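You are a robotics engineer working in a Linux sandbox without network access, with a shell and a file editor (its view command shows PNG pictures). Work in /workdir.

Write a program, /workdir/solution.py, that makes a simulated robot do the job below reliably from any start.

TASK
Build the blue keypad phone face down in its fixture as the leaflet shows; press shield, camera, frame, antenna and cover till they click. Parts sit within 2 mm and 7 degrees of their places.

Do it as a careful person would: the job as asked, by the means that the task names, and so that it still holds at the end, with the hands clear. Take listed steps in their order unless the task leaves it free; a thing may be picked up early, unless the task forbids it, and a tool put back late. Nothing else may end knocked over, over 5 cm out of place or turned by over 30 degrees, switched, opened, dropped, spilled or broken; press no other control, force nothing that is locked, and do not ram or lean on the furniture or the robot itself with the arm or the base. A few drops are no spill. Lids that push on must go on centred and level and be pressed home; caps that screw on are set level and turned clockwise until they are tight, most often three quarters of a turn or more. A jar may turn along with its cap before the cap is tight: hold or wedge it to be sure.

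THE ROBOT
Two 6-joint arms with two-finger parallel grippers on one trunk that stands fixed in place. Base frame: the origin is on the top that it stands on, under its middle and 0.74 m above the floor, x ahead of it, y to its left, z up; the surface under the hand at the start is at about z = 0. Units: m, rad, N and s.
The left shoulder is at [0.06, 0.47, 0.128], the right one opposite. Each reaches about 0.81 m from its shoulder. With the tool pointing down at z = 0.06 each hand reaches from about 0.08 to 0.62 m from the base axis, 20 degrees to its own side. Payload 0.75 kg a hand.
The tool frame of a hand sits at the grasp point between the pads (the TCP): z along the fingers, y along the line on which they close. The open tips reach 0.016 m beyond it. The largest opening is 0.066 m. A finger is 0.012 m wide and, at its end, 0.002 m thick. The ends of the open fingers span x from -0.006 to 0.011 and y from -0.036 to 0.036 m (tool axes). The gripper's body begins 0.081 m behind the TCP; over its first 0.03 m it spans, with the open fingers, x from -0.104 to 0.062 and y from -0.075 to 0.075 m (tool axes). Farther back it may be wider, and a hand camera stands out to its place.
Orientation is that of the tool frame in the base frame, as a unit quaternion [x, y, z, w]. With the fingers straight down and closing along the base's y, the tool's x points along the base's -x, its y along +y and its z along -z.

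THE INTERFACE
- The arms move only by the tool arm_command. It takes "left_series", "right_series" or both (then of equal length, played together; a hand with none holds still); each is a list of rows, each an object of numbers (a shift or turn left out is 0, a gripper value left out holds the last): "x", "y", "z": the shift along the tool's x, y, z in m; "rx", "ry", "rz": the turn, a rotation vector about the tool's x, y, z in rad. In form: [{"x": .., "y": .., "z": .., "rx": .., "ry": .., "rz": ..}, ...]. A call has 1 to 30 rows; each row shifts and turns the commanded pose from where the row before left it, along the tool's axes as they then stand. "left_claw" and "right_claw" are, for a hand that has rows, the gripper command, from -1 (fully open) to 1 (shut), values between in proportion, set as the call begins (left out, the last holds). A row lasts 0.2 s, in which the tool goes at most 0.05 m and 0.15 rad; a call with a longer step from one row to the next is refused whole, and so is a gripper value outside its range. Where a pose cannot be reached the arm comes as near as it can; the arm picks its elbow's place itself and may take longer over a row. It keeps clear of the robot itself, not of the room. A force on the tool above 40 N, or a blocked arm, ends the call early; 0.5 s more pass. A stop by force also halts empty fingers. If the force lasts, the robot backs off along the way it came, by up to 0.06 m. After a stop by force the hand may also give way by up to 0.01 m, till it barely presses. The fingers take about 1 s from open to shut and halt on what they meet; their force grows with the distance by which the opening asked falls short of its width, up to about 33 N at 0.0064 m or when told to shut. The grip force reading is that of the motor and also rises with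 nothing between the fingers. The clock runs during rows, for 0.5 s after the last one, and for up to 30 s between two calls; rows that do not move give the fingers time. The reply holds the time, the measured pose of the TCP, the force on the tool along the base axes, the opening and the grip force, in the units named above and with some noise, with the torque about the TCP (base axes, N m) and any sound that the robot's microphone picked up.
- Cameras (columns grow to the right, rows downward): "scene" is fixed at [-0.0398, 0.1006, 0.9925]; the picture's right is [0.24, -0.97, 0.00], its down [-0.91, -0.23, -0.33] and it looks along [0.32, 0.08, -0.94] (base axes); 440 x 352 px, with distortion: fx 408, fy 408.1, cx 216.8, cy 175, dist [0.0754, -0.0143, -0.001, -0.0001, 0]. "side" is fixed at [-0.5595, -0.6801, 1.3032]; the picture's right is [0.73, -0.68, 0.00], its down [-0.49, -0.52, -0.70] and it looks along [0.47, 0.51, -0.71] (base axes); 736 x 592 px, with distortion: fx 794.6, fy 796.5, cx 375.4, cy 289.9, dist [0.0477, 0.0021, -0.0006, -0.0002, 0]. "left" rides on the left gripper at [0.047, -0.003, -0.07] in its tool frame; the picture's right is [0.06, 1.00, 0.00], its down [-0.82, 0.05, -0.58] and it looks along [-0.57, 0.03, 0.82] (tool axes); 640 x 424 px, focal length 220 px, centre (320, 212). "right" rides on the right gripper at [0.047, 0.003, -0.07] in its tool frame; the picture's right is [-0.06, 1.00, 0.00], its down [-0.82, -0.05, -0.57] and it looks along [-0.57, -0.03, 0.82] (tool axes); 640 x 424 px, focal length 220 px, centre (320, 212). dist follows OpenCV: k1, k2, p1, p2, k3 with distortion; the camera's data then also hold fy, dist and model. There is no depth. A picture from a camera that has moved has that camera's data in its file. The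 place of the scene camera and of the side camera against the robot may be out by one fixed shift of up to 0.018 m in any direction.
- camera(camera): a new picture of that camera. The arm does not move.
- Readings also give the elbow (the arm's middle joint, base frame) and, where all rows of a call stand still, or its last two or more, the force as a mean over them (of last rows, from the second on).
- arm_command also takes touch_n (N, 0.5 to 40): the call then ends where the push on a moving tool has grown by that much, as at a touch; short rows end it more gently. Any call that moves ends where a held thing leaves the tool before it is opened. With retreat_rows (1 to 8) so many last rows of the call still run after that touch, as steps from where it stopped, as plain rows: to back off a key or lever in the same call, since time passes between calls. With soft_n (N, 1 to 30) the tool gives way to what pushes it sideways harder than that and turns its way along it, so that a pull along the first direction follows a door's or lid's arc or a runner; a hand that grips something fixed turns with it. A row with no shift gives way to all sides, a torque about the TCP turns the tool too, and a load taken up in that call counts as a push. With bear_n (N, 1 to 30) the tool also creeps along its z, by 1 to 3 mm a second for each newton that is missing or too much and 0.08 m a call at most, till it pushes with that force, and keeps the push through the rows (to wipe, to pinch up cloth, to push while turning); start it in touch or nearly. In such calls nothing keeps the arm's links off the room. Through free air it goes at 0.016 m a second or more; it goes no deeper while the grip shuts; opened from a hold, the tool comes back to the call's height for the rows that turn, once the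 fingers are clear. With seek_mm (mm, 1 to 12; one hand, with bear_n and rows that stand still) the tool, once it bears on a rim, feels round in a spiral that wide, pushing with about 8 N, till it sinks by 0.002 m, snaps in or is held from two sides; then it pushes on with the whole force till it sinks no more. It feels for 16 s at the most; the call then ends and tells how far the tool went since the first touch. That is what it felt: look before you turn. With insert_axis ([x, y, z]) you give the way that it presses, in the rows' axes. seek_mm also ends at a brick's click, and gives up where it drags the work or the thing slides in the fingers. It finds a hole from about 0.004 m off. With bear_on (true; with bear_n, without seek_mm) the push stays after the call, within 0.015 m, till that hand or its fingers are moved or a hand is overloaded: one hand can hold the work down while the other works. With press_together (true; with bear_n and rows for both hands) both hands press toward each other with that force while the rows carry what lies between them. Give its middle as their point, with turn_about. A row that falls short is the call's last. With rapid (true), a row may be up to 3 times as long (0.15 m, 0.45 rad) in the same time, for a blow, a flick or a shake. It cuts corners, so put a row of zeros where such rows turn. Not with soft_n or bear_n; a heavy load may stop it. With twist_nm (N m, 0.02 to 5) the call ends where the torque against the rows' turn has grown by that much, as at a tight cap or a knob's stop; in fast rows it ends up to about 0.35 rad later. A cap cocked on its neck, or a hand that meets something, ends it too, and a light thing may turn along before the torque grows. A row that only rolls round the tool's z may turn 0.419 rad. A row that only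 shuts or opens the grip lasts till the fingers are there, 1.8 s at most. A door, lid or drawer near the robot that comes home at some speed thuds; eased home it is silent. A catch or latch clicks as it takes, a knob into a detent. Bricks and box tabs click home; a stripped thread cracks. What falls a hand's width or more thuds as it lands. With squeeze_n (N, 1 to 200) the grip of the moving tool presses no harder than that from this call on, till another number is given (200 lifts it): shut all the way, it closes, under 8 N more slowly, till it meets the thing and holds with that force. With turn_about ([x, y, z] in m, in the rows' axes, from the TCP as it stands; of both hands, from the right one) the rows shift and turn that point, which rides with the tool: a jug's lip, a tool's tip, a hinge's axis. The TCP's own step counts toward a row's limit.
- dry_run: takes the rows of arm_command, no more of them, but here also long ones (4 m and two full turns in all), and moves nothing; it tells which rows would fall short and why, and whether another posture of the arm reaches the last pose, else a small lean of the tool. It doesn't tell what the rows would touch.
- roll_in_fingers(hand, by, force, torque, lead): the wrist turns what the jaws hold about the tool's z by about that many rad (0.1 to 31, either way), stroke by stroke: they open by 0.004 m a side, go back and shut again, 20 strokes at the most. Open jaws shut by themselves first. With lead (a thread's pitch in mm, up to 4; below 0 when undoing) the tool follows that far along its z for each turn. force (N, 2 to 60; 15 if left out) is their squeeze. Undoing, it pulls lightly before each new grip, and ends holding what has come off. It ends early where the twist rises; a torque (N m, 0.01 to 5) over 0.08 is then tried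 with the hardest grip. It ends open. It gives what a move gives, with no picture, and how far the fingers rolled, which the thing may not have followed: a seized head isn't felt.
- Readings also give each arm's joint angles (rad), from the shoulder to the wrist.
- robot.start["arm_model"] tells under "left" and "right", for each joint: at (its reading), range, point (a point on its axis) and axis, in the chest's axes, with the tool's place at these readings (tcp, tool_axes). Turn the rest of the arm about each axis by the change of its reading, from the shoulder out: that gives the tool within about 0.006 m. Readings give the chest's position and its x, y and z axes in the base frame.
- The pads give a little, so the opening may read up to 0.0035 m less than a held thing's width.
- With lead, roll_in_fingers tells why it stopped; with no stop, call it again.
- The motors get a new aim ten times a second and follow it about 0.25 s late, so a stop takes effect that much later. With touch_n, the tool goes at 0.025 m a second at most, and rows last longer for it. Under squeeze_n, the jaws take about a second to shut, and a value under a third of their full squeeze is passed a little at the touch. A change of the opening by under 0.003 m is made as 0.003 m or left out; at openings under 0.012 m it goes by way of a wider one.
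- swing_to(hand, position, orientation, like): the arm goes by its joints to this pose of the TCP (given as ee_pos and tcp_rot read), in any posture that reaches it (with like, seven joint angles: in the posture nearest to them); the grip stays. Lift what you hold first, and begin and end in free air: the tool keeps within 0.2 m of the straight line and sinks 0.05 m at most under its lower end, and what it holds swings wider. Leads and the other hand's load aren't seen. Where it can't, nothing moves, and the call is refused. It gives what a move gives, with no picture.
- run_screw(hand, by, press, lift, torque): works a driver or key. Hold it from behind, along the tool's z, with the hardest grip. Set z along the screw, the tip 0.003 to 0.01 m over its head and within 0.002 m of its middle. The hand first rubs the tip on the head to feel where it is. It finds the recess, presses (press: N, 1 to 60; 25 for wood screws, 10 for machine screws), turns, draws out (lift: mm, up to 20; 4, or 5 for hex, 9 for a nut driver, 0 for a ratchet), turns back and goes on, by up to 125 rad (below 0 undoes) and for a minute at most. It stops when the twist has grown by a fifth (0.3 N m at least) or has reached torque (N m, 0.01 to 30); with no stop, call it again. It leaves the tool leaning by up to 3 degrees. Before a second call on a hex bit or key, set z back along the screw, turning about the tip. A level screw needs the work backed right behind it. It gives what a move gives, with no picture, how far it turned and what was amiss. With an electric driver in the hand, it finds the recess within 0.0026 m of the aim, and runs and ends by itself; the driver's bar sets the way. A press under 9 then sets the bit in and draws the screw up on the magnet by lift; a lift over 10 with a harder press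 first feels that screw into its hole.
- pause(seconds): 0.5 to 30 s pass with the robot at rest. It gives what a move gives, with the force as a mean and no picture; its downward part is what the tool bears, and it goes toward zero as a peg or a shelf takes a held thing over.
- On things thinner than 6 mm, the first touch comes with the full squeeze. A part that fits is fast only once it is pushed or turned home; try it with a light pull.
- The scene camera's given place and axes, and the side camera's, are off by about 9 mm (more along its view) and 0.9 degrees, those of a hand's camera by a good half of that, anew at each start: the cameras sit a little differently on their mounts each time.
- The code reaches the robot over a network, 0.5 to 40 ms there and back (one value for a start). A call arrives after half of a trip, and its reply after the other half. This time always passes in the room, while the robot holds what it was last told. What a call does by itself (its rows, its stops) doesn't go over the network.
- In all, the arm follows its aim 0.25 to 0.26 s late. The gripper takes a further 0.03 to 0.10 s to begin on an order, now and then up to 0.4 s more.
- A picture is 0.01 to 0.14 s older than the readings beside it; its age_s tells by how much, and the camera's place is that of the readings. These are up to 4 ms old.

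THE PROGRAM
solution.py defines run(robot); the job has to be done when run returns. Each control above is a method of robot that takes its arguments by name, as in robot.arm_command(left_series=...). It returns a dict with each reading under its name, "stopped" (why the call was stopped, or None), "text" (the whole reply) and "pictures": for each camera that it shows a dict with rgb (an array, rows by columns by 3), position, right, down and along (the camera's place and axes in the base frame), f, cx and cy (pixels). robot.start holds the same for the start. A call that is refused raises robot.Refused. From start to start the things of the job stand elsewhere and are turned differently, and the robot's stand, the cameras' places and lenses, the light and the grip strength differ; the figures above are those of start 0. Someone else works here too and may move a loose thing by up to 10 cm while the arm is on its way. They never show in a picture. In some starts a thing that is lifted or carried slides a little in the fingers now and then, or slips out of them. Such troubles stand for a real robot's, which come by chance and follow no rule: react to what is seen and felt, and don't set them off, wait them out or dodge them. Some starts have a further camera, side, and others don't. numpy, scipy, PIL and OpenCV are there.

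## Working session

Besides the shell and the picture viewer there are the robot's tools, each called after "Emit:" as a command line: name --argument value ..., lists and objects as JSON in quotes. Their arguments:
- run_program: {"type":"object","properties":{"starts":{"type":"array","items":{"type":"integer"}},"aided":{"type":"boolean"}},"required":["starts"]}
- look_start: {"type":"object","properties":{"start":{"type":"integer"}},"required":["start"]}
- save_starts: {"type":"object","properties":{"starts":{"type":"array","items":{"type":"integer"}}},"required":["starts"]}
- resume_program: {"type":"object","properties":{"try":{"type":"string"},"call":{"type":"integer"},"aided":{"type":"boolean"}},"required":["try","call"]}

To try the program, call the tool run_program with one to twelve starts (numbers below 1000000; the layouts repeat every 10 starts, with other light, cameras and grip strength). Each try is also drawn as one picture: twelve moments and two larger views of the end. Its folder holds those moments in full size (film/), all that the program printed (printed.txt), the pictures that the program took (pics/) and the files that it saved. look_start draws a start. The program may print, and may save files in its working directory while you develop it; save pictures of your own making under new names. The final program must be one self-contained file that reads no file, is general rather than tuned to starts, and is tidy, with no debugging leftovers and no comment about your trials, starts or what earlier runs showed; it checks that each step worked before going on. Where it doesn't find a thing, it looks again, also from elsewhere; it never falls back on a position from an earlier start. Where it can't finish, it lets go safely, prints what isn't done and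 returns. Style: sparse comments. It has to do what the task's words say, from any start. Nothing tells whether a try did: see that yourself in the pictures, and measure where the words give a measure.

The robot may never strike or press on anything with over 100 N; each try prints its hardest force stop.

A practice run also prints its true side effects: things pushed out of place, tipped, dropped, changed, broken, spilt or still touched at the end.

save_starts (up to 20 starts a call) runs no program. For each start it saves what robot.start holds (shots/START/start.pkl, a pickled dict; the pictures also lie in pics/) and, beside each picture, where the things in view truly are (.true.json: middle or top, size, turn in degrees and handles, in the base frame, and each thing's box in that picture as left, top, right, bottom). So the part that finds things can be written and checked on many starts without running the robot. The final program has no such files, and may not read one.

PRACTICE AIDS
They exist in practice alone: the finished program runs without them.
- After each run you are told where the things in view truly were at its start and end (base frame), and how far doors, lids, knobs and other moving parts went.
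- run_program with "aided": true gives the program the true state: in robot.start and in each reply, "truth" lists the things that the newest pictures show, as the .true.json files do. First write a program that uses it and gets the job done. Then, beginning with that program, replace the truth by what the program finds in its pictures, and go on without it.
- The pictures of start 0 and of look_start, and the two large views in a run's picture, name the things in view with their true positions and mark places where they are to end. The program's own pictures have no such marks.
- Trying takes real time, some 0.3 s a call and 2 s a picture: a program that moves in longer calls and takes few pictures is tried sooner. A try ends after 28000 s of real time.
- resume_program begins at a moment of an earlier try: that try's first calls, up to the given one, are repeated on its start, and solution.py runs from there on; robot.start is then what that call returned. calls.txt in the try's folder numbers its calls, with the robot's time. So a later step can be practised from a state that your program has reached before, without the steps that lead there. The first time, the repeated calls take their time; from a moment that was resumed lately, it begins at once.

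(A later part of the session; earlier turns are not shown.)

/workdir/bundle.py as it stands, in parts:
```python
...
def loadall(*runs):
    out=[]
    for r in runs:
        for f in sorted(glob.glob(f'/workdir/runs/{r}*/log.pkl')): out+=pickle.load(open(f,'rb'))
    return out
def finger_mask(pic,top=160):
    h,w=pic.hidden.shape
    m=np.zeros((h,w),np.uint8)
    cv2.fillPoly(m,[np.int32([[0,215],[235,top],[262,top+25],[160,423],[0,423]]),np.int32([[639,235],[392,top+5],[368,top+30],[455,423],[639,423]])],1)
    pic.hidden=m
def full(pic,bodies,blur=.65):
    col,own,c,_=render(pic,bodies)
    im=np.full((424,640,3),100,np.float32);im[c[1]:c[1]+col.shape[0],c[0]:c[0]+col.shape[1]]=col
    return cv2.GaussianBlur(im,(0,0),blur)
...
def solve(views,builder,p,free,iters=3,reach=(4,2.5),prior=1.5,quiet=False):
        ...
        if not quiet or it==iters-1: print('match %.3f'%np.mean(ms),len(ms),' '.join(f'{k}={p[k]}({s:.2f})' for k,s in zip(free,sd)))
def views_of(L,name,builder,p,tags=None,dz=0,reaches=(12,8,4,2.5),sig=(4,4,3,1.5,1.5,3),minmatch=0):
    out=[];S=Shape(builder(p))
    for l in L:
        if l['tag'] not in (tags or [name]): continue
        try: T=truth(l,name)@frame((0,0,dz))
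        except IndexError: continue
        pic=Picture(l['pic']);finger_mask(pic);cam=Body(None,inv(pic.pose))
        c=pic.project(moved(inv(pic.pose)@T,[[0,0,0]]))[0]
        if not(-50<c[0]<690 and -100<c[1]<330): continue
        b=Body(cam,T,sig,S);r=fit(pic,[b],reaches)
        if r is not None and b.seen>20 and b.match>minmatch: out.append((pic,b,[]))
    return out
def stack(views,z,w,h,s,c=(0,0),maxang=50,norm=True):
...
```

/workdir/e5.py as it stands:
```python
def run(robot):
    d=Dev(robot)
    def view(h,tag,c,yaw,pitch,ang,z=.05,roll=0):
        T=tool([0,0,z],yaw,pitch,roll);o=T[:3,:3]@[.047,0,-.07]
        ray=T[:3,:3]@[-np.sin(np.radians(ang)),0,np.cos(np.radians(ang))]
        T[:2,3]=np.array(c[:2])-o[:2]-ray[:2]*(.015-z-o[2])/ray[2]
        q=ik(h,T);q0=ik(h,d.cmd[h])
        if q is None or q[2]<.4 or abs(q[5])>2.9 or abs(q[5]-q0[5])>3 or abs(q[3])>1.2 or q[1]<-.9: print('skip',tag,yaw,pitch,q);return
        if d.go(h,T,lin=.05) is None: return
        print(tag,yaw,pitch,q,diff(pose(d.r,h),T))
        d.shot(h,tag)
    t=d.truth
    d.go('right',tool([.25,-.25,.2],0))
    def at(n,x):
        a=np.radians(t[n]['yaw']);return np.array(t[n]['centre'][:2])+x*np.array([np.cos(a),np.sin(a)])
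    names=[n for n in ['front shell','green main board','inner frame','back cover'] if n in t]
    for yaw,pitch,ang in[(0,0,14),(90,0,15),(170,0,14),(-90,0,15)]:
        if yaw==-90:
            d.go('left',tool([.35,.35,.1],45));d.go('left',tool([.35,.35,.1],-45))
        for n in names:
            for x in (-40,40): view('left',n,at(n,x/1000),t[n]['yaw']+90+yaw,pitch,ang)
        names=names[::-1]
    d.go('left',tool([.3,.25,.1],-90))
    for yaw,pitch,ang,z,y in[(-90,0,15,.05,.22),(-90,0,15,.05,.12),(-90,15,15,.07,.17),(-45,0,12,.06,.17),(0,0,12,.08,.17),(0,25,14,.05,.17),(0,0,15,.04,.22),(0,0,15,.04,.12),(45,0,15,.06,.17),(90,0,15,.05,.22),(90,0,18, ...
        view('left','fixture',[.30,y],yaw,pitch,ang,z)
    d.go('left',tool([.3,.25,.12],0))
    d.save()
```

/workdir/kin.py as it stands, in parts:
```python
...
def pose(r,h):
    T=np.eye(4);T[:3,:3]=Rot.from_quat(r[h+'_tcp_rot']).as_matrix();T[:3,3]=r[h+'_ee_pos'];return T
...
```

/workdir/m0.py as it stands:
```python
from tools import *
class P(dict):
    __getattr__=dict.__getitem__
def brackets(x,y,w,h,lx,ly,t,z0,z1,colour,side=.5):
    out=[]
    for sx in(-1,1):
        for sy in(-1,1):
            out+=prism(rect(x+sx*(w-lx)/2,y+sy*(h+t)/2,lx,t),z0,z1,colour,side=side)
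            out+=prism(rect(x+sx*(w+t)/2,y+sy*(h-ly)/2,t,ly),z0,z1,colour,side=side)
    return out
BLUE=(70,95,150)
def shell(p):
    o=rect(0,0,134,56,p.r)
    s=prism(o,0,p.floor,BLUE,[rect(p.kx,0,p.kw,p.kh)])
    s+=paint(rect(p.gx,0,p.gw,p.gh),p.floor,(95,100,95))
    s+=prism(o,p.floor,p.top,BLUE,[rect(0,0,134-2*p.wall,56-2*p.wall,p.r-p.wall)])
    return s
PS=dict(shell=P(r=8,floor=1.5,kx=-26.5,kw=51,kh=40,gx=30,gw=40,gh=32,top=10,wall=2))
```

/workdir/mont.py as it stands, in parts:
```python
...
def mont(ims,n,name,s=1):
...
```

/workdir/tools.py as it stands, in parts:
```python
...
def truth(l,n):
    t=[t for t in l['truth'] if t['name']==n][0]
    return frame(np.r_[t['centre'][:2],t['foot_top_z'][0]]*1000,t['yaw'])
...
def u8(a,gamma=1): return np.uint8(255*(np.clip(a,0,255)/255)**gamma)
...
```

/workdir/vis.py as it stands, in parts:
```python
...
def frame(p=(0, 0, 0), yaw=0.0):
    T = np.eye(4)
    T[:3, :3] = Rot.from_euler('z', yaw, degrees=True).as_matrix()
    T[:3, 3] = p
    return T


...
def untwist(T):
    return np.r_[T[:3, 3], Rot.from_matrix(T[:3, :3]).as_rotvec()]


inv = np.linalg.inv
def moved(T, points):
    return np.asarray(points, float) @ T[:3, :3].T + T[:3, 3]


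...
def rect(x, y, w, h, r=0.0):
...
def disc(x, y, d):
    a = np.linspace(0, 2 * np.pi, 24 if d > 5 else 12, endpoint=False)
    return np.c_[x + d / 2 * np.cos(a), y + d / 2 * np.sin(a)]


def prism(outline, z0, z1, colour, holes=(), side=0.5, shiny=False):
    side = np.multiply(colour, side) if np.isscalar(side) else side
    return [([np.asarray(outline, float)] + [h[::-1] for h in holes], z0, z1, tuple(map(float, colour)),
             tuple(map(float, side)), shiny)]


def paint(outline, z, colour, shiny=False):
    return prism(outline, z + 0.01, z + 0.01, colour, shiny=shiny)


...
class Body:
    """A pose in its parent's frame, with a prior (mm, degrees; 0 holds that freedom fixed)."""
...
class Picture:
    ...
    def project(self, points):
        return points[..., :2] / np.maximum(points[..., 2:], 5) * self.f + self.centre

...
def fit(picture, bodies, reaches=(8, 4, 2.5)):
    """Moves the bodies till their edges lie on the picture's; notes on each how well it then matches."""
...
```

View /workdir/v/a.png

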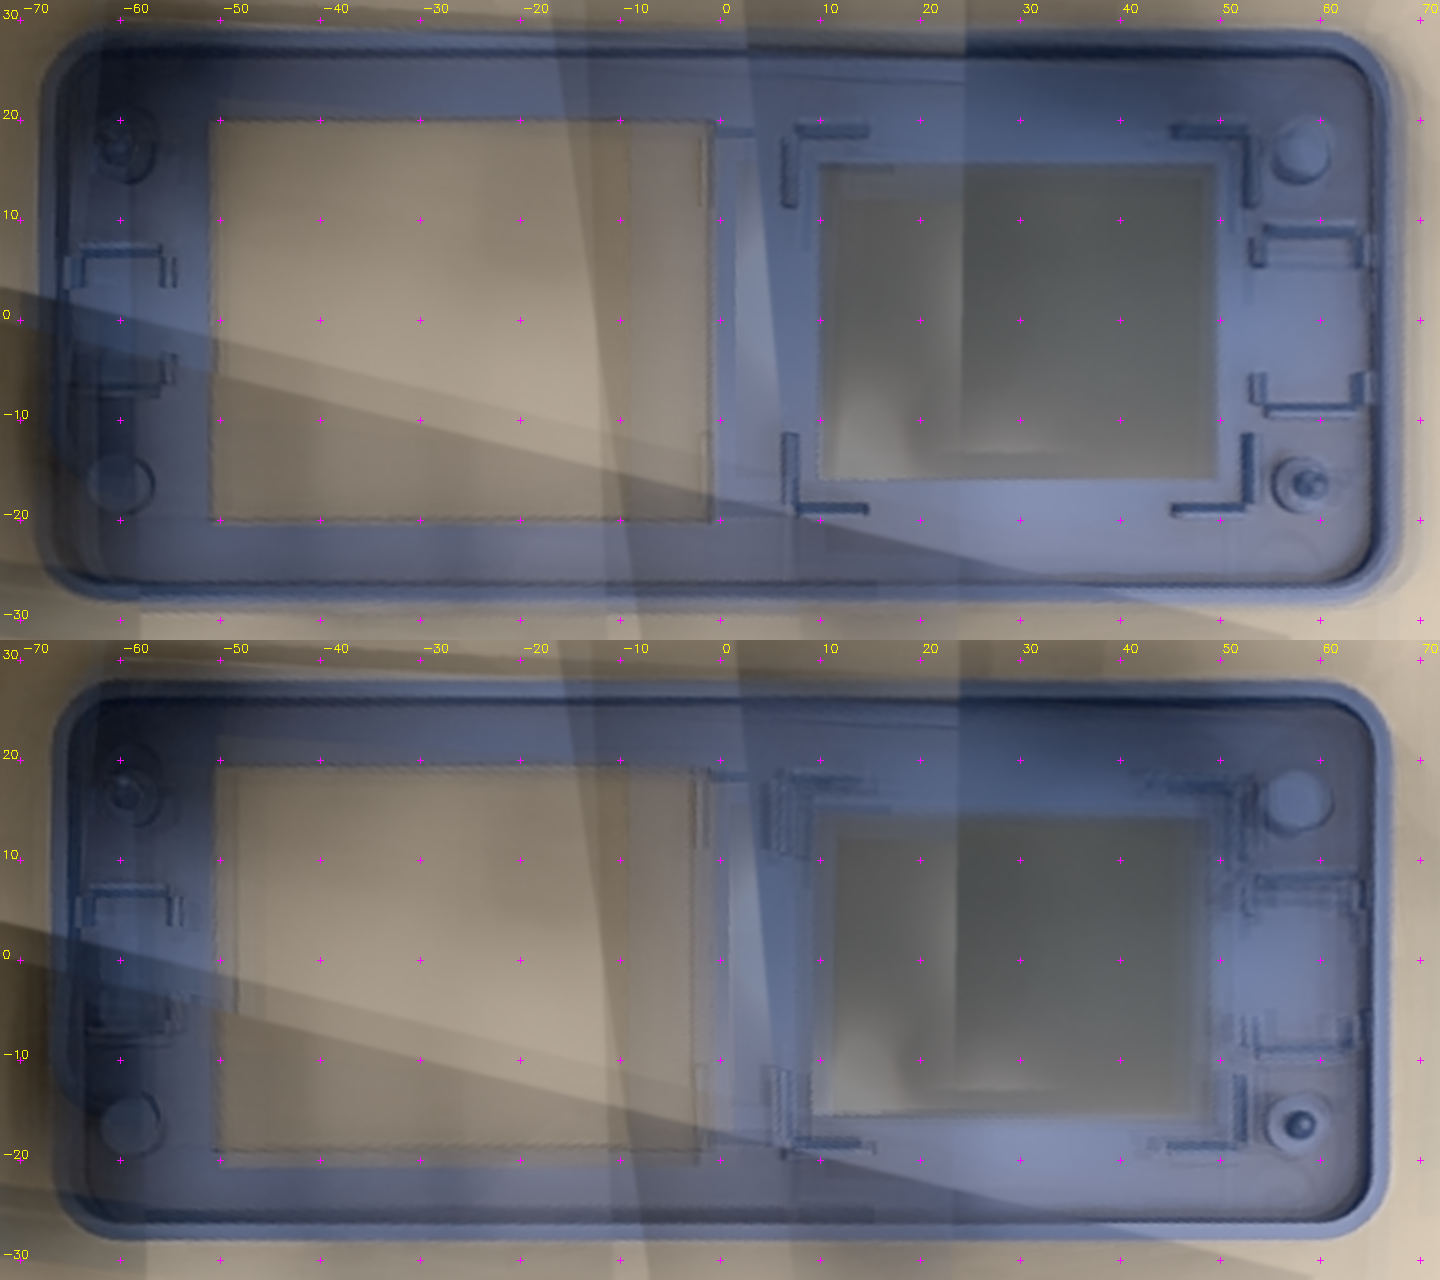

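```bash
cd /workdir; cat >> vis.py <<'E'


def contours(rgb, blur):
    """Colour gradients, scaled so that shade and contrast matter little."""
    smooth = cv2.GaussianBlur(np.log(np.maximum(rgb, 0) + 12), (0, 0), blur)
    gx, gy = (cv2.Sobel(smooth, -1, *d, scale=blur / 8) for d in ((1, 0), (0, 1)))
    size = np.sqrt((gx * gx + gy * gy).sum(2, keepdims=True) + 0.05 ** 2)
    return gx / size, gy / size


def plan_of(shape, yaw, scale, ground):
    half = int(np.abs(moved(frame(yaw=yaw), shape.low)[:, :2]).max() * scale) + 5
    plan = np.full((8 * half + 4, 8 * half + 4, 3), ground, np.uint8)
    corners = (moved(frame(yaw=yaw), shape.high)[:, :2] * scale + half + 0.5) * 4 - 0.5
    for _, ends, top, _, _ in sorted(shape.layers, key=lambda layer: layer[0]):
        if top:
            cv2.fillPoly(plan, np.split(np.int32(corners[ends[0]:ends[-1]] * 16), ends[1:-1] - ends[0]), top, shift=4)
    return cv2.resize(plan, (2 * half + 1,) * 2, interpolation=cv2.INTER_AREA).astype(np.float32)


def candidates(picture, T, shape, level, span, turn, ground, count=3):
    """Likely shifts and turns of a shape that lies in the plane of T (camera frame), best first."""
    radius = np.hypot(*shape.low[:, :2].T).max()
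    scale = float(np.clip(22 / radius, 0.55, 1.6))
    half = int((span + radius) * scale) + 6
    x, y = np.meshgrid(*[np.arange(-half, half + 1) / scale] * 2)
    grid = np.float32(picture.project(moved(T, np.stack([x, y, np.full_like(x, level)], -1))))
    shrink = max(picture.f / np.linalg.norm(T[:3, 3]) / scale, 1)
    view = cv2.remap(cv2.GaussianBlur(picture.rgb, (0, 0), 0.4 * shrink), grid, None, cv2.INTER_LINEAR,
                     borderMode=cv2.BORDER_REPLICATE)
    shown = cv2.remap(1 - picture.hidden, grid, None, cv2.INTER_NEAREST)
    shown = cv2.erode(shown, np.ones((3, 3), np.uint8)).astype(np.float32)
    seen = [g * shown[..., None] for g in contours(view, 1.1)]
    found, steps = [], int(turn / np.degrees(2.2 / scale / radius) + 0.7)
    for yaw in np.linspace(-turn, turn, 2 * steps + 1) if steps else [0]:
        model = contours(plan_of(shape, yaw, scale, ground), 1.1)
        weight = sum((g * g).sum(2) for g in model)
        score = sum(cv2.matchTemplate(a, b, cv2.TM_CCORR) for a, b in zip(seen, model))
        score /= cv2.matchTemplate(shown, weight, cv2.TM_CCORR) + 0.25 * weight.sum()
        middle = len(score) // 2
        for v, u in zip(*np.nonzero((score == cv2.dilate(score, np.ones((7, 7), np.uint8))) & (score > 0.6 * score.max()))):
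            if np.hypot(u - middle, v - middle) <= span * scale:
                found.append((score[v, u], (u - middle) / scale, (v - middle) / scale, yaw))
    kept = []
    for c in sorted(found, reverse=True):
        if all(np.hypot(c[1] - k[1], c[2] - k[2]) > 4 / scale or abs(c[3] - k[3]) > 20 for k in kept):
            kept.append(c)
        if len(kept) == count:
            break
    return [(score, frame((x, y, 0), yaw)) for score, x, y, yaw in kept]
E
python3 - <<'E'
import re
s=open('/workdir/bundle.py').read()
s=s.replace("""        b=Body(cam,T,sig,S);r=fit(pic,[b],reaches)
        if r is not None and b.seen>20 and b.match>minmatch: out.append((pic,b,[]))
""","""        best=None
        for sc,D in candidates(pic,cam.pose@T,S,S.high[:,2].max()*.7,span,8,ground):
            b=Body(cam,T@D,sig,S);r=fit(pic,[b],reaches);b.truth=T;b.log=l
            if r is not None and b.seen>20 and b.match>minmatch and (best is None or b.match>best.match): best=b
        if best: out.append((pic,best,[]))
""").replace("minmatch=0):","minmatch=0,span=22,ground=(200,185,155)):").replace("reaches=(12,8,4,2.5),sig=(4,4,3,1.5,1.5,3)","reaches=(8,5,4,2.5),sig=(4,4,5,3,3,3)")
s+='''
def report(V):
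    for pic,b,_ in V: print('%.2f'%b.match,b.seen,untwist(inv(b.truth)@b.pose)*[1,1,1,57.3,57.3,57.3])
'''
open('/workdir/bundle.py','w').write(s)
s=open('/workdir/m0.py').read()
s=s[:s.index('def shell')]+'''def shell(p):
    o=rect(0,0,134,56,p.r)
    s=prism(o,0,p.floor,BLUE,[rect(p.kx,0,p.kw,p.kh)])
    s+=paint(rect(p.gx,0,p.gw,p.gh),p.floor,(95,100,95))
    s+=prism(o,p.floor,p.top,BLUE,[rect(0,0,134-2*p.wall,56-2*p.wall,p.r-p.wall)])
    for x in (p.px0,p.px1):
        for y in(-p.py,p.py): s+=prism(disc(x,y,p.pd),p.floor,p.pz,BLUE)
    for x,y in((p.px0,p.py),(p.px1,-p.py)): s+=prism(disc(x,y,p.pin),p.pz,p.pinz,np.multiply(BLUE,.8))
    D=np.multiply(BLUE,.6)
    s+=brackets(p.dx,0,p.dw,p.dh,p.dl,p.dl,p.t,p.floor,p.bz,D,1)
    s+=brackets(p.ex,0,p.ew,p.eh,p.ew/2,3,p.t,p.floor,p.bz,D,1)
    s+=brackets(p.mx,0,p.mw,p.mh,p.mw/2,3,p.t,p.floor,p.bz,D,1)
    return s
PS=dict(shell=P(r=7,floor=1.4,kx=-26,kw=51,kh=41,gx=30,gw=40,gh=32,top=7,wall=1.6,px0=-59,px1=58,py=16.5,pd=6,pz=6,pin=3,pinz=9,dx=30,dw=45,dh=37,dl=7,t=1,bz=3,ex=59,ew=9,eh=17,mx=-60,mw=8,mh=13))
'''
open('/workdir/m0.py','w').write(s)
E
cat > t1.py <<'E'
from bundle import *
L=loadall('003','007_start2')+loadall('007_start3')[:16]
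p=PS['shell']
V=views_of(L,'front shell',shell,p);report(V)
V=[v for v in V if v[1].match>.35]
solve(V,shell,p,list(p),6,quiet=True)
report(V)
mont([grid(u8(stack(V,z,40,56,16,c),.7),40,56,16,c,5) for z,c in ((3,(50,0)),(3,(-50,0)))],2,'a')
E
time python3 t1.py
```

```text
0.61 1211 [ 2.63  3.18  0.9  -1.98  0.69  2.19]
0.65 1280 [ 1.24  2.45  1.48 -1.72  1.12  2.24]
0.64 1336 [ 0.22  1.8   2.15 -1.27  1.31  2.25]
0.61 828 [-4.15 -2.46  1.57 -1.43  1.41  2.2 ]
0.61 956 [-3.47 -1.41  0.17 -1.41  1.26  2.23]
0.60 689 [-2.41 -0.73 -1.42 -1.88  0.89  2.23]
0.61 1461 [-7.55 -1.78  3.25  2.03 -0.86 -4.91]
0.50 982 [-3.4   2.94  2.73  1.31 -1.77 -4.81]
0.58 758 [-2.11 -8.55  4.59  2.84 -0.62 -4.95]
0.51 1091 [ 4.07 -4.97  3.89  1.87 -1.62 -4.79]
0.54 1202 [ 7.85 -3.31  5.79  2.2  -0.8  -4.91]
0.54 932 [ 1.1   5.07  4.66  2.35 -0.96 -4.81]
0.47 856 [ 5.63  9.52  2.98  1.46 -1.51 -4.73]
0.55 1172 [-3.06  3.62  0.22  0.86  0.5  -2.31]
0.48 982 [-0.41  6.78  1.25  0.59  0.42 -2.23]
0.64 808 [-6.52 -3.41  0.77  0.42  0.92 -2.14]
0.61 928 [-4.26  0.05  1.37  0.43  0.71 -2.16]
match 0.587 17 r=6.97(0.05) floor=1.49(0.04) kx=-25.99(0.03) kw=50.83(0.05) kh=41.01(0.05) gx=29.99(0.03) gw=39.84(0.06) gh=31.83(0.04) top=7.16(0.04) wall=1.61(0.02) px0=-59.52(0.06) px1=58.09(0.05) py=16.51(0.03) pd=5.62(0.05) pz=5.62(0.07) pin=2.62(0.07) pinz=8.86(0.13) dx=29.96(0.03) dw=44.83(0.05) dh=36.71(0.04) dl=7.06(0.05) t=1.12(0.03) bz=2.71(0.08) ex=58.86(0.05) ew=8.96(0.08) eh=16.61(0.05) mx=-59.79(0.05) mw=7.76(0.09) mh=12.55(0.07)
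0.63 1222 [ 2.64  3.15  0.85 -1.99  0.76  2.19]
0.66 1288 [ 1.21  2.42  1.37 -1.72  1.13  2.23]
0.67 1356 [ 0.16  1.79  2.09 -1.5   1.27  2.23]
0.61 835 [-4.16 -2.46  1.34 -1.58  1.26  2.2 ]
0.64 948 [-3.37 -1.42  0.01 -1.52  1.19  2.19]
0.62 702 [-2.41 -0.72 -1.41 -1.75  0.92  2.23]
0.64 1444 [-7.53 -1.79  3.12  2.08 -0.87 -4.91]
0.52 989 [-3.39  2.93  2.67  1.7  -1.74 -4.83]
0.59 765 [-2.15 -8.55  4.28  2.33 -0.46 -5.01]
0.53 1082 [ 4.09 -4.94  3.8   1.54 -1.56 -4.83]
0.54 1217 [ 7.83 -3.3   5.78  2.39 -0.71 -4.93]
0.55 933 [ 1.1   5.06  4.52  2.27 -1.03 -4.82]
0.47 866 [ 5.66  9.55  2.7   1.67 -1.74 -4.78]
0.56 1167 [-2.99  3.62  0.12  1.05  0.57 -2.27]
0.48 979 [-0.44  6.71  1.18  0.7   0.39 -2.23]
0.66 816 [-6.58 -3.39  0.49  0.45  0.93 -2.14]
0.61 911 [-4.22  0.04  1.34  0.47  0.68 -2.16]
real	0m38.525s
user	0m41.538s
sys	0m0.308s
```

View /workdir/v/a.png

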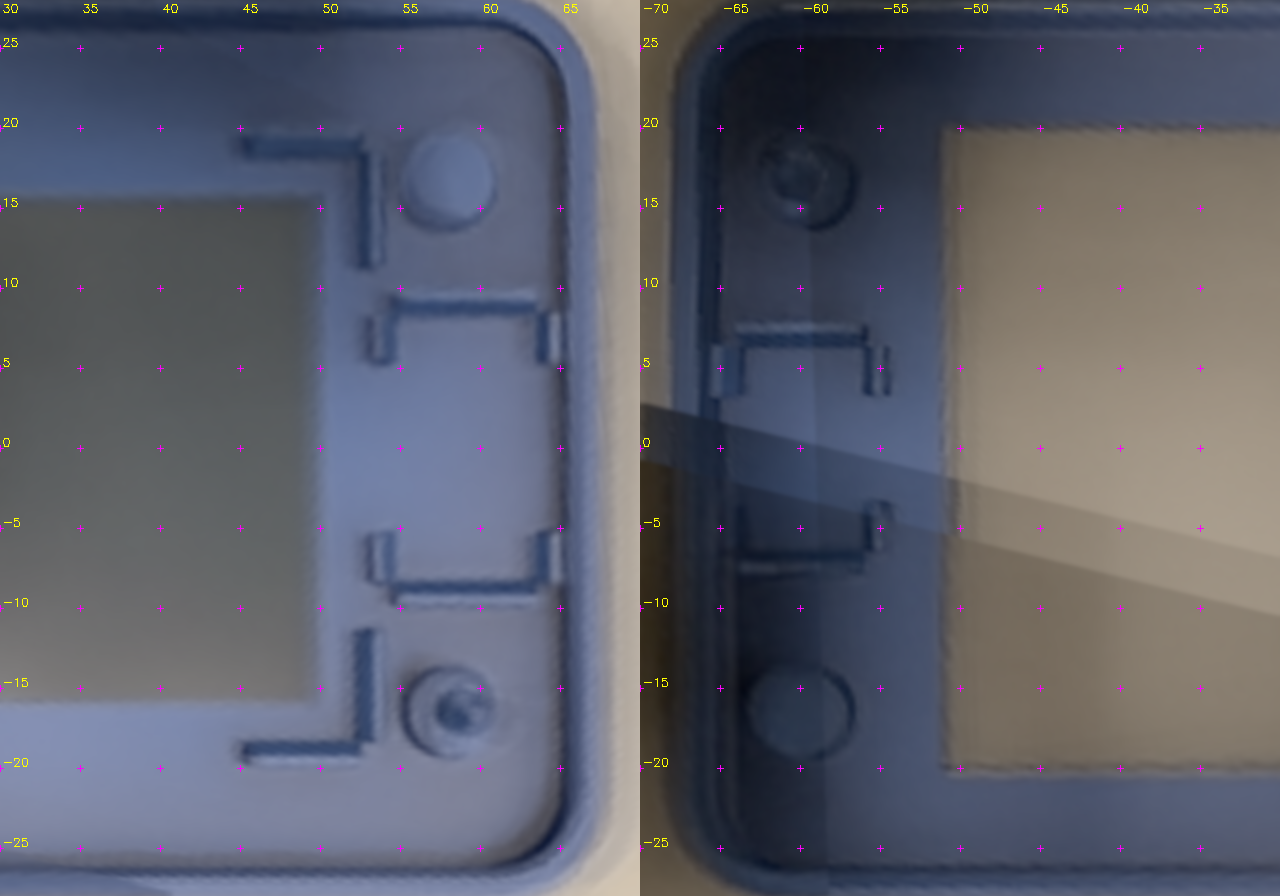

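```bash
cd /workdir; cat >> m0.py <<'E'
PS['shell'].update(floor=1.5,top=7.1,px0=-59.5,px1=58,pd=5.6,pz=5.6,pin=2.6,pinz=8.9,dw=44.7,dh=36.7,t=1.1,bz=2.7,ex=58.9,ew=8.7,eh=16.7,mx=-59.8,mw=7.7,mh=12.7)
GREEN=(45,110,60);STEEL=(170,160,150);GREY=(85,85,88);BLACK=(30,28,28);WHITE=(215,205,190)
def pcb(p):
    s=prism(rect(0,0,p.w,p.h,p.r),0,p.top,GREEN,[disc(58,-16.5,p.hole),disc(-59.5,16.5,p.hole)])
    for x in(p.s0,p.s1): s+=prism(rect(x,p.sy,p.sw,p.sh),p.top,p.sz,STEEL)
    return s
def inner(p):
    s=prism(rect(0,0,134,56,p.r),-7,p.top,GREY,[rect(p.cx,0,p.cw,p.cw)])
    s+=paint(rect(p.lx,0,p.lw,p.lh),p.top,WHITE)
    return s
def cover(p):
    s=prism(rect(0,0,134,56,p.r),-7,p.top,BLUE)
    s+=paint(disc(p.cx,0,p.cd),p.top,WHITE)+paint(disc(p.cx,0,p.ci),p.top+.01,BLACK)
    return s
PS.update(pcb=P(w=126,h=44,r=4,top=1.2,hole=3.2,s0=-37,s1=-15.5,sy=0,sw=17,sh=20,sz=2.5),inner=P(r=7,top=1.5,cx=51,cw=13,lx=-15.5,lw=53,lh=30),cover=P(r=7,top=2,cx=51,cd=12,ci=9))
E
cat > t1.py <<'E'
from bundle import *
L=loadall('003','007_start2')+loadall('007_start3')[:16]
ims=[]
for n,k,f,z in(('green main board','pcb',pcb,2),('inner frame','inner',inner,2),('back cover','cover',cover,2)):
    p=PS[k]
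    V=views_of(L,n,f,p);print([round(float(b.match),2) for _,b,_ in V])
    m=np.median([v[1].match for v in V]);V=[v for v in V if v[1].match>.75*m]
    solve(V,f,p,[x for x in p if x not in('w','h')],4,quiet=True)
    ims.append(grid(u8(stack(V,z,144,64,11),.7),144,64,11))
mont(ims,1,'a')
E
time python3 t1.py
```

```text
[0.61, 0.65, 0.61, 0.64, 0.7, 0.73, 0.74, 0.55, 0.66, 0.57, 0.62, 0.63, 0.58, 0.74, 0.56, 0.75, 0.64]
match 0.730 17 r=3.04(0.10) top=0.94(0.09) hole=3.49(0.10) s0=-38.01(0.05) s1=-16.99(0.05) sy=-0.05(0.03) sw=17.15(0.03) sh=20.12(0.04) sz=2.89(0.09)
[0.72, 0.85, 0.82, 0.83, 0.79, 0.52, 0.66, 0.78, 0.96, 0.38, 0.88, 0.8, 0.76, 0.51, 0.7, 0.75]
match 0.817 13 r=6.08(0.56) top=1.26(0.14) cx=50.81(0.20) cw=13.64(0.12) lx=-15.23(0.16) lw=52.49(0.12) lh=30.22(0.07)
[0.41, 0.34, 0.33, 0.36, 0.28, 0.4, 0.24, 0.35, 0.29, 0.35, 0.21, 0.28, 0.49, 0.64, 0.58, 0.38, 0.37]
match 0.399 15 r=6.85(0.24) top=2.28(0.19) cx=50.36(0.16) cd=12.07(0.06) ci=8.73(0.06)
real	0m19.340s
user	0m18.878s
sys	0m0.989s
```

View /workdir/v/a.png

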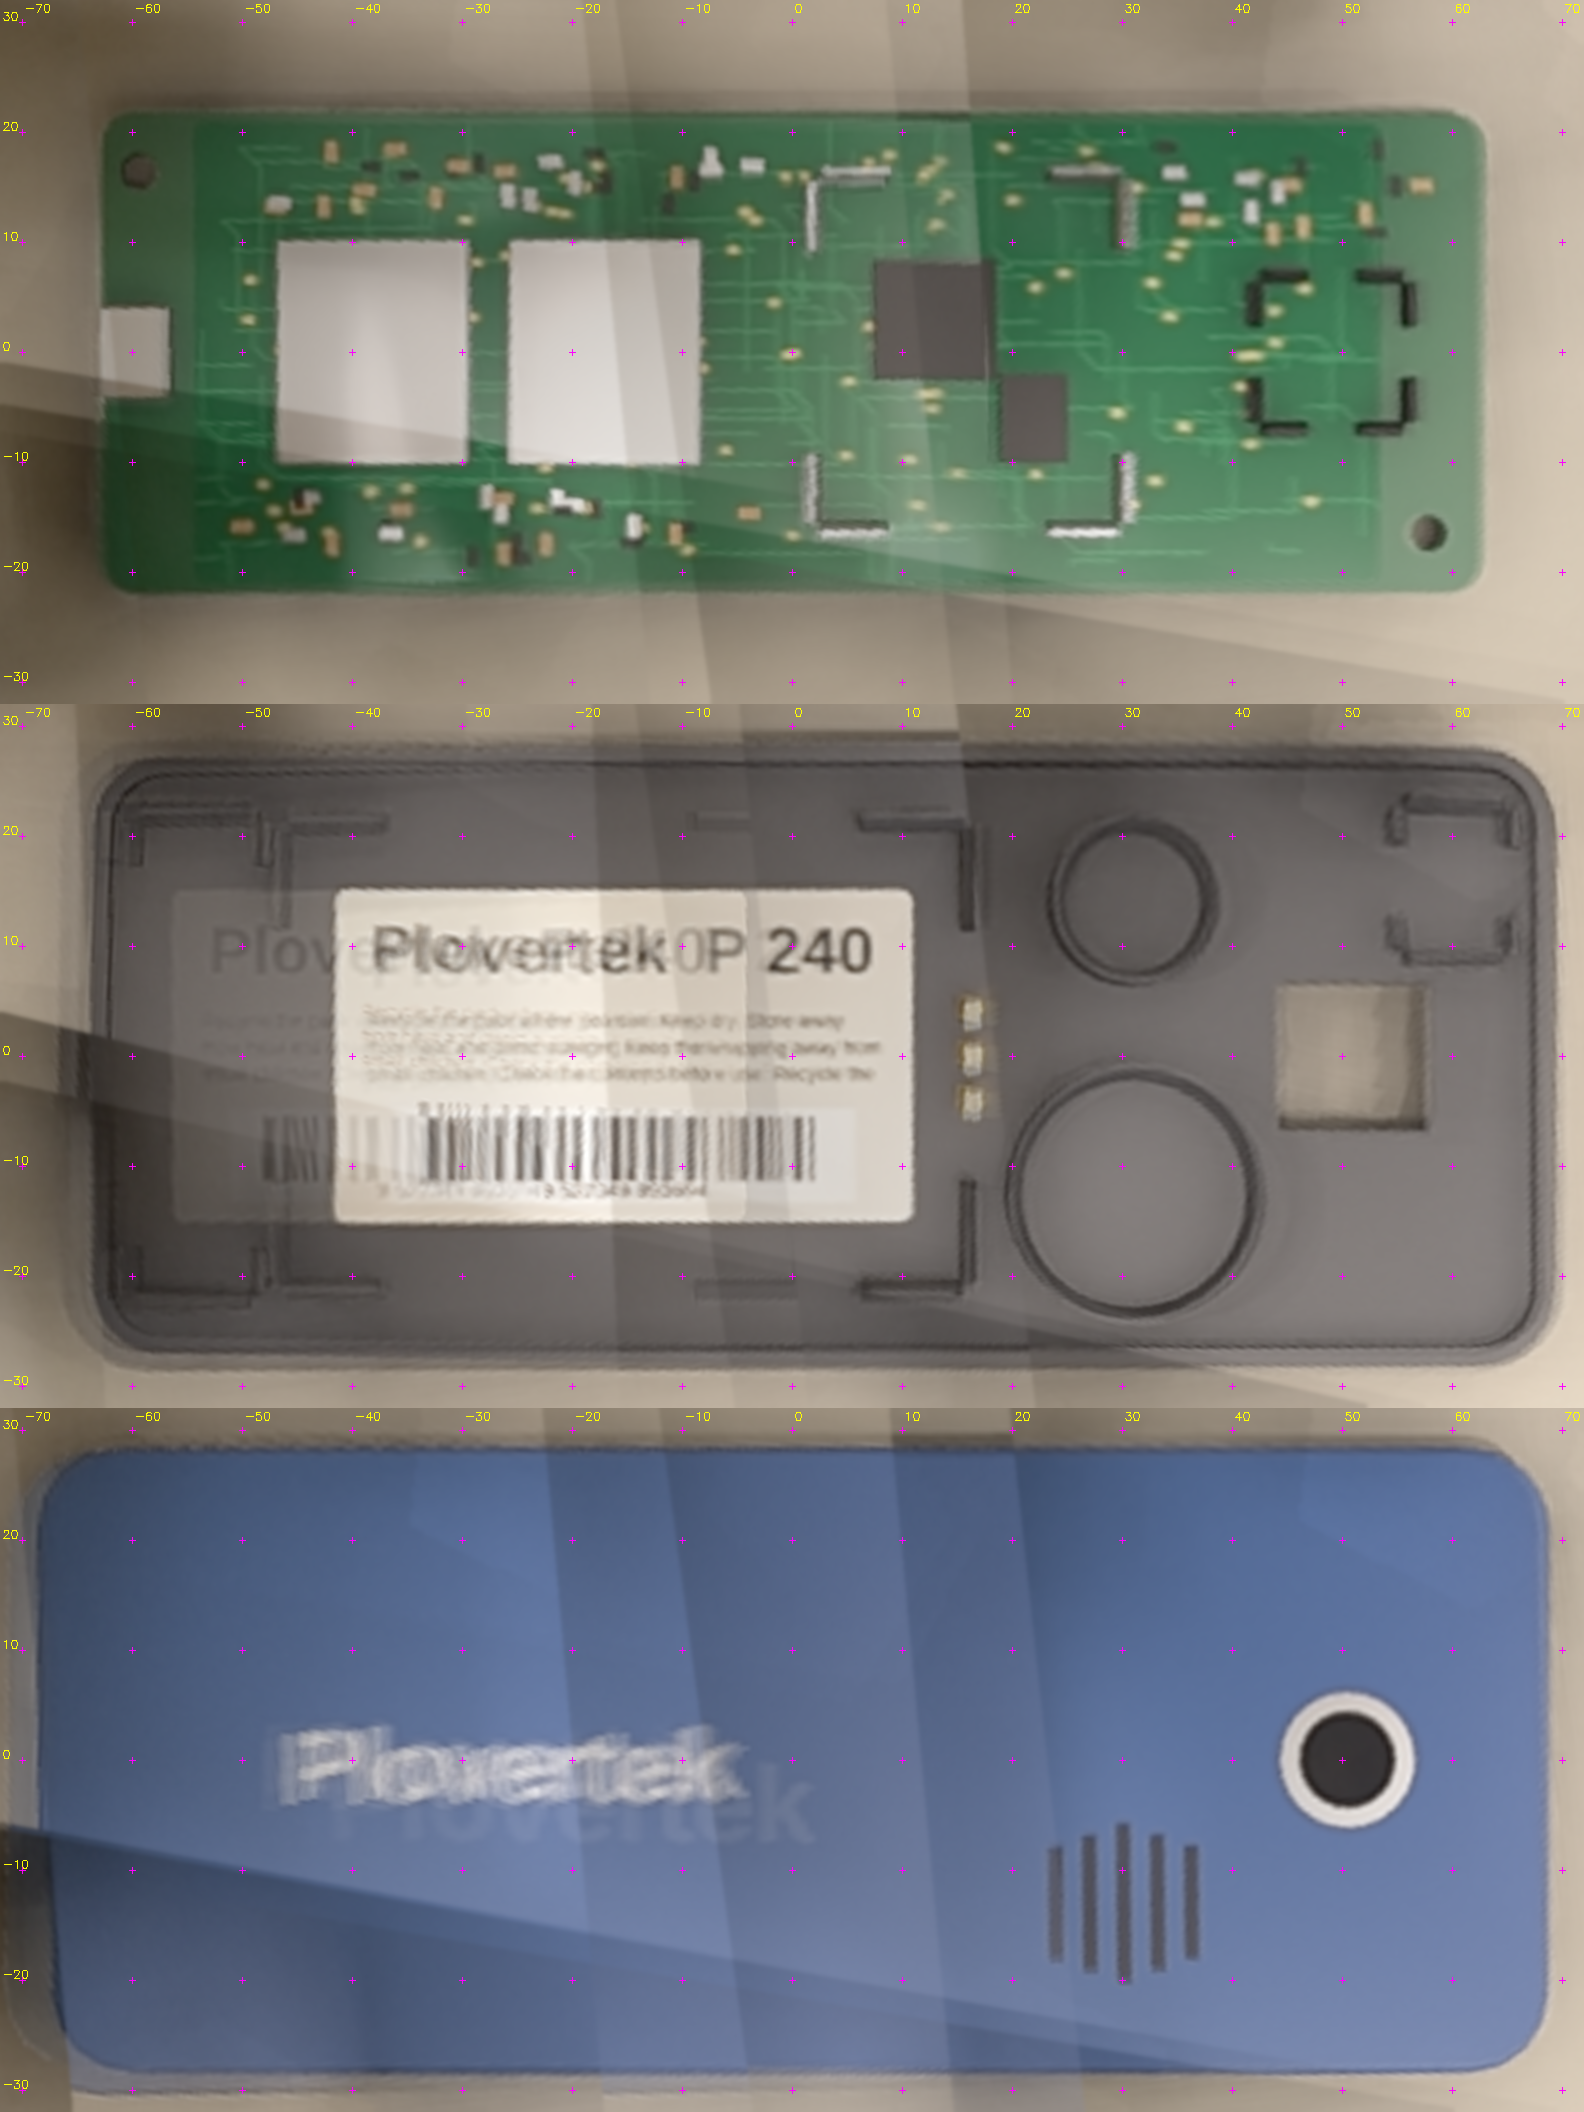

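```bash
cd /workdir; cat > t1.py <<'E'
from bundle import *
L=loadall('003','007_start2')+loadall('007_start3')[:16]
ims=[]
for n in('inner frame','back cover'):
  c=[]
  for i,l in enumerate(L):
    try:T=truth(l,n)
    except: continue
    pic=Picture(l['pic']);finger_mask(pic)
    for x in(-55,55):
        P_=moved(T,[[x,0,0]]);q=moved(inv(pic.pose),P_);u,v=pic.project(q)[0]
        e=pic.pose[:3,3]-P_[0];ang=np.degrees(np.arccos(e[2]/np.linalg.norm(e)))
        if 80<u<560 and 50<v<260 and ang>30 and not pic.hidden[int(v)-40:int(v)+40,int(u)-50:int(u)+50].mean()>.1: c.append((q[0,2],i,int(u),int(v),ang,x))
  c.sort()
  for z,i,u,v,ang,x in c[:6]:
    print(n,i,z,ang,x);ims.append(u8(L[i]['pic']['rgb'],.6)[v-50:v+50,u-80:u+80])
mont(ims,3,'a',3.6)
E
time python3 t1.py
```

```text
inner frame 34 95.75335719544358 36.64956358011212 -55
inner frame 21 96.05414395905058 38.377315241813996 55
inner frame 101 98.63015408789391 38.36737567353035 55
inner frame 67 98.79861273191472 36.101859289350365 55
inner frame 105 99.20775656868348 36.98232680581292 55
inner frame 73 99.74098908587172 34.859714379890406 -55
back cover 65 93.0248337731767 36.44660761598999 55
back cover 103 94.6651520806975 36.340922964128346 55
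back cover 37 95.10779785179355 37.52351350010598 -55
back cover 18 99.67762588032932 39.480775906487466 55
back cover 72 99.80912077416622 41.064366240046745 55
back cover 75 103.96936695386228 38.82772186919438 -55
real	0m0.588s
user	0m0.667s
sys	0m0.115s
```

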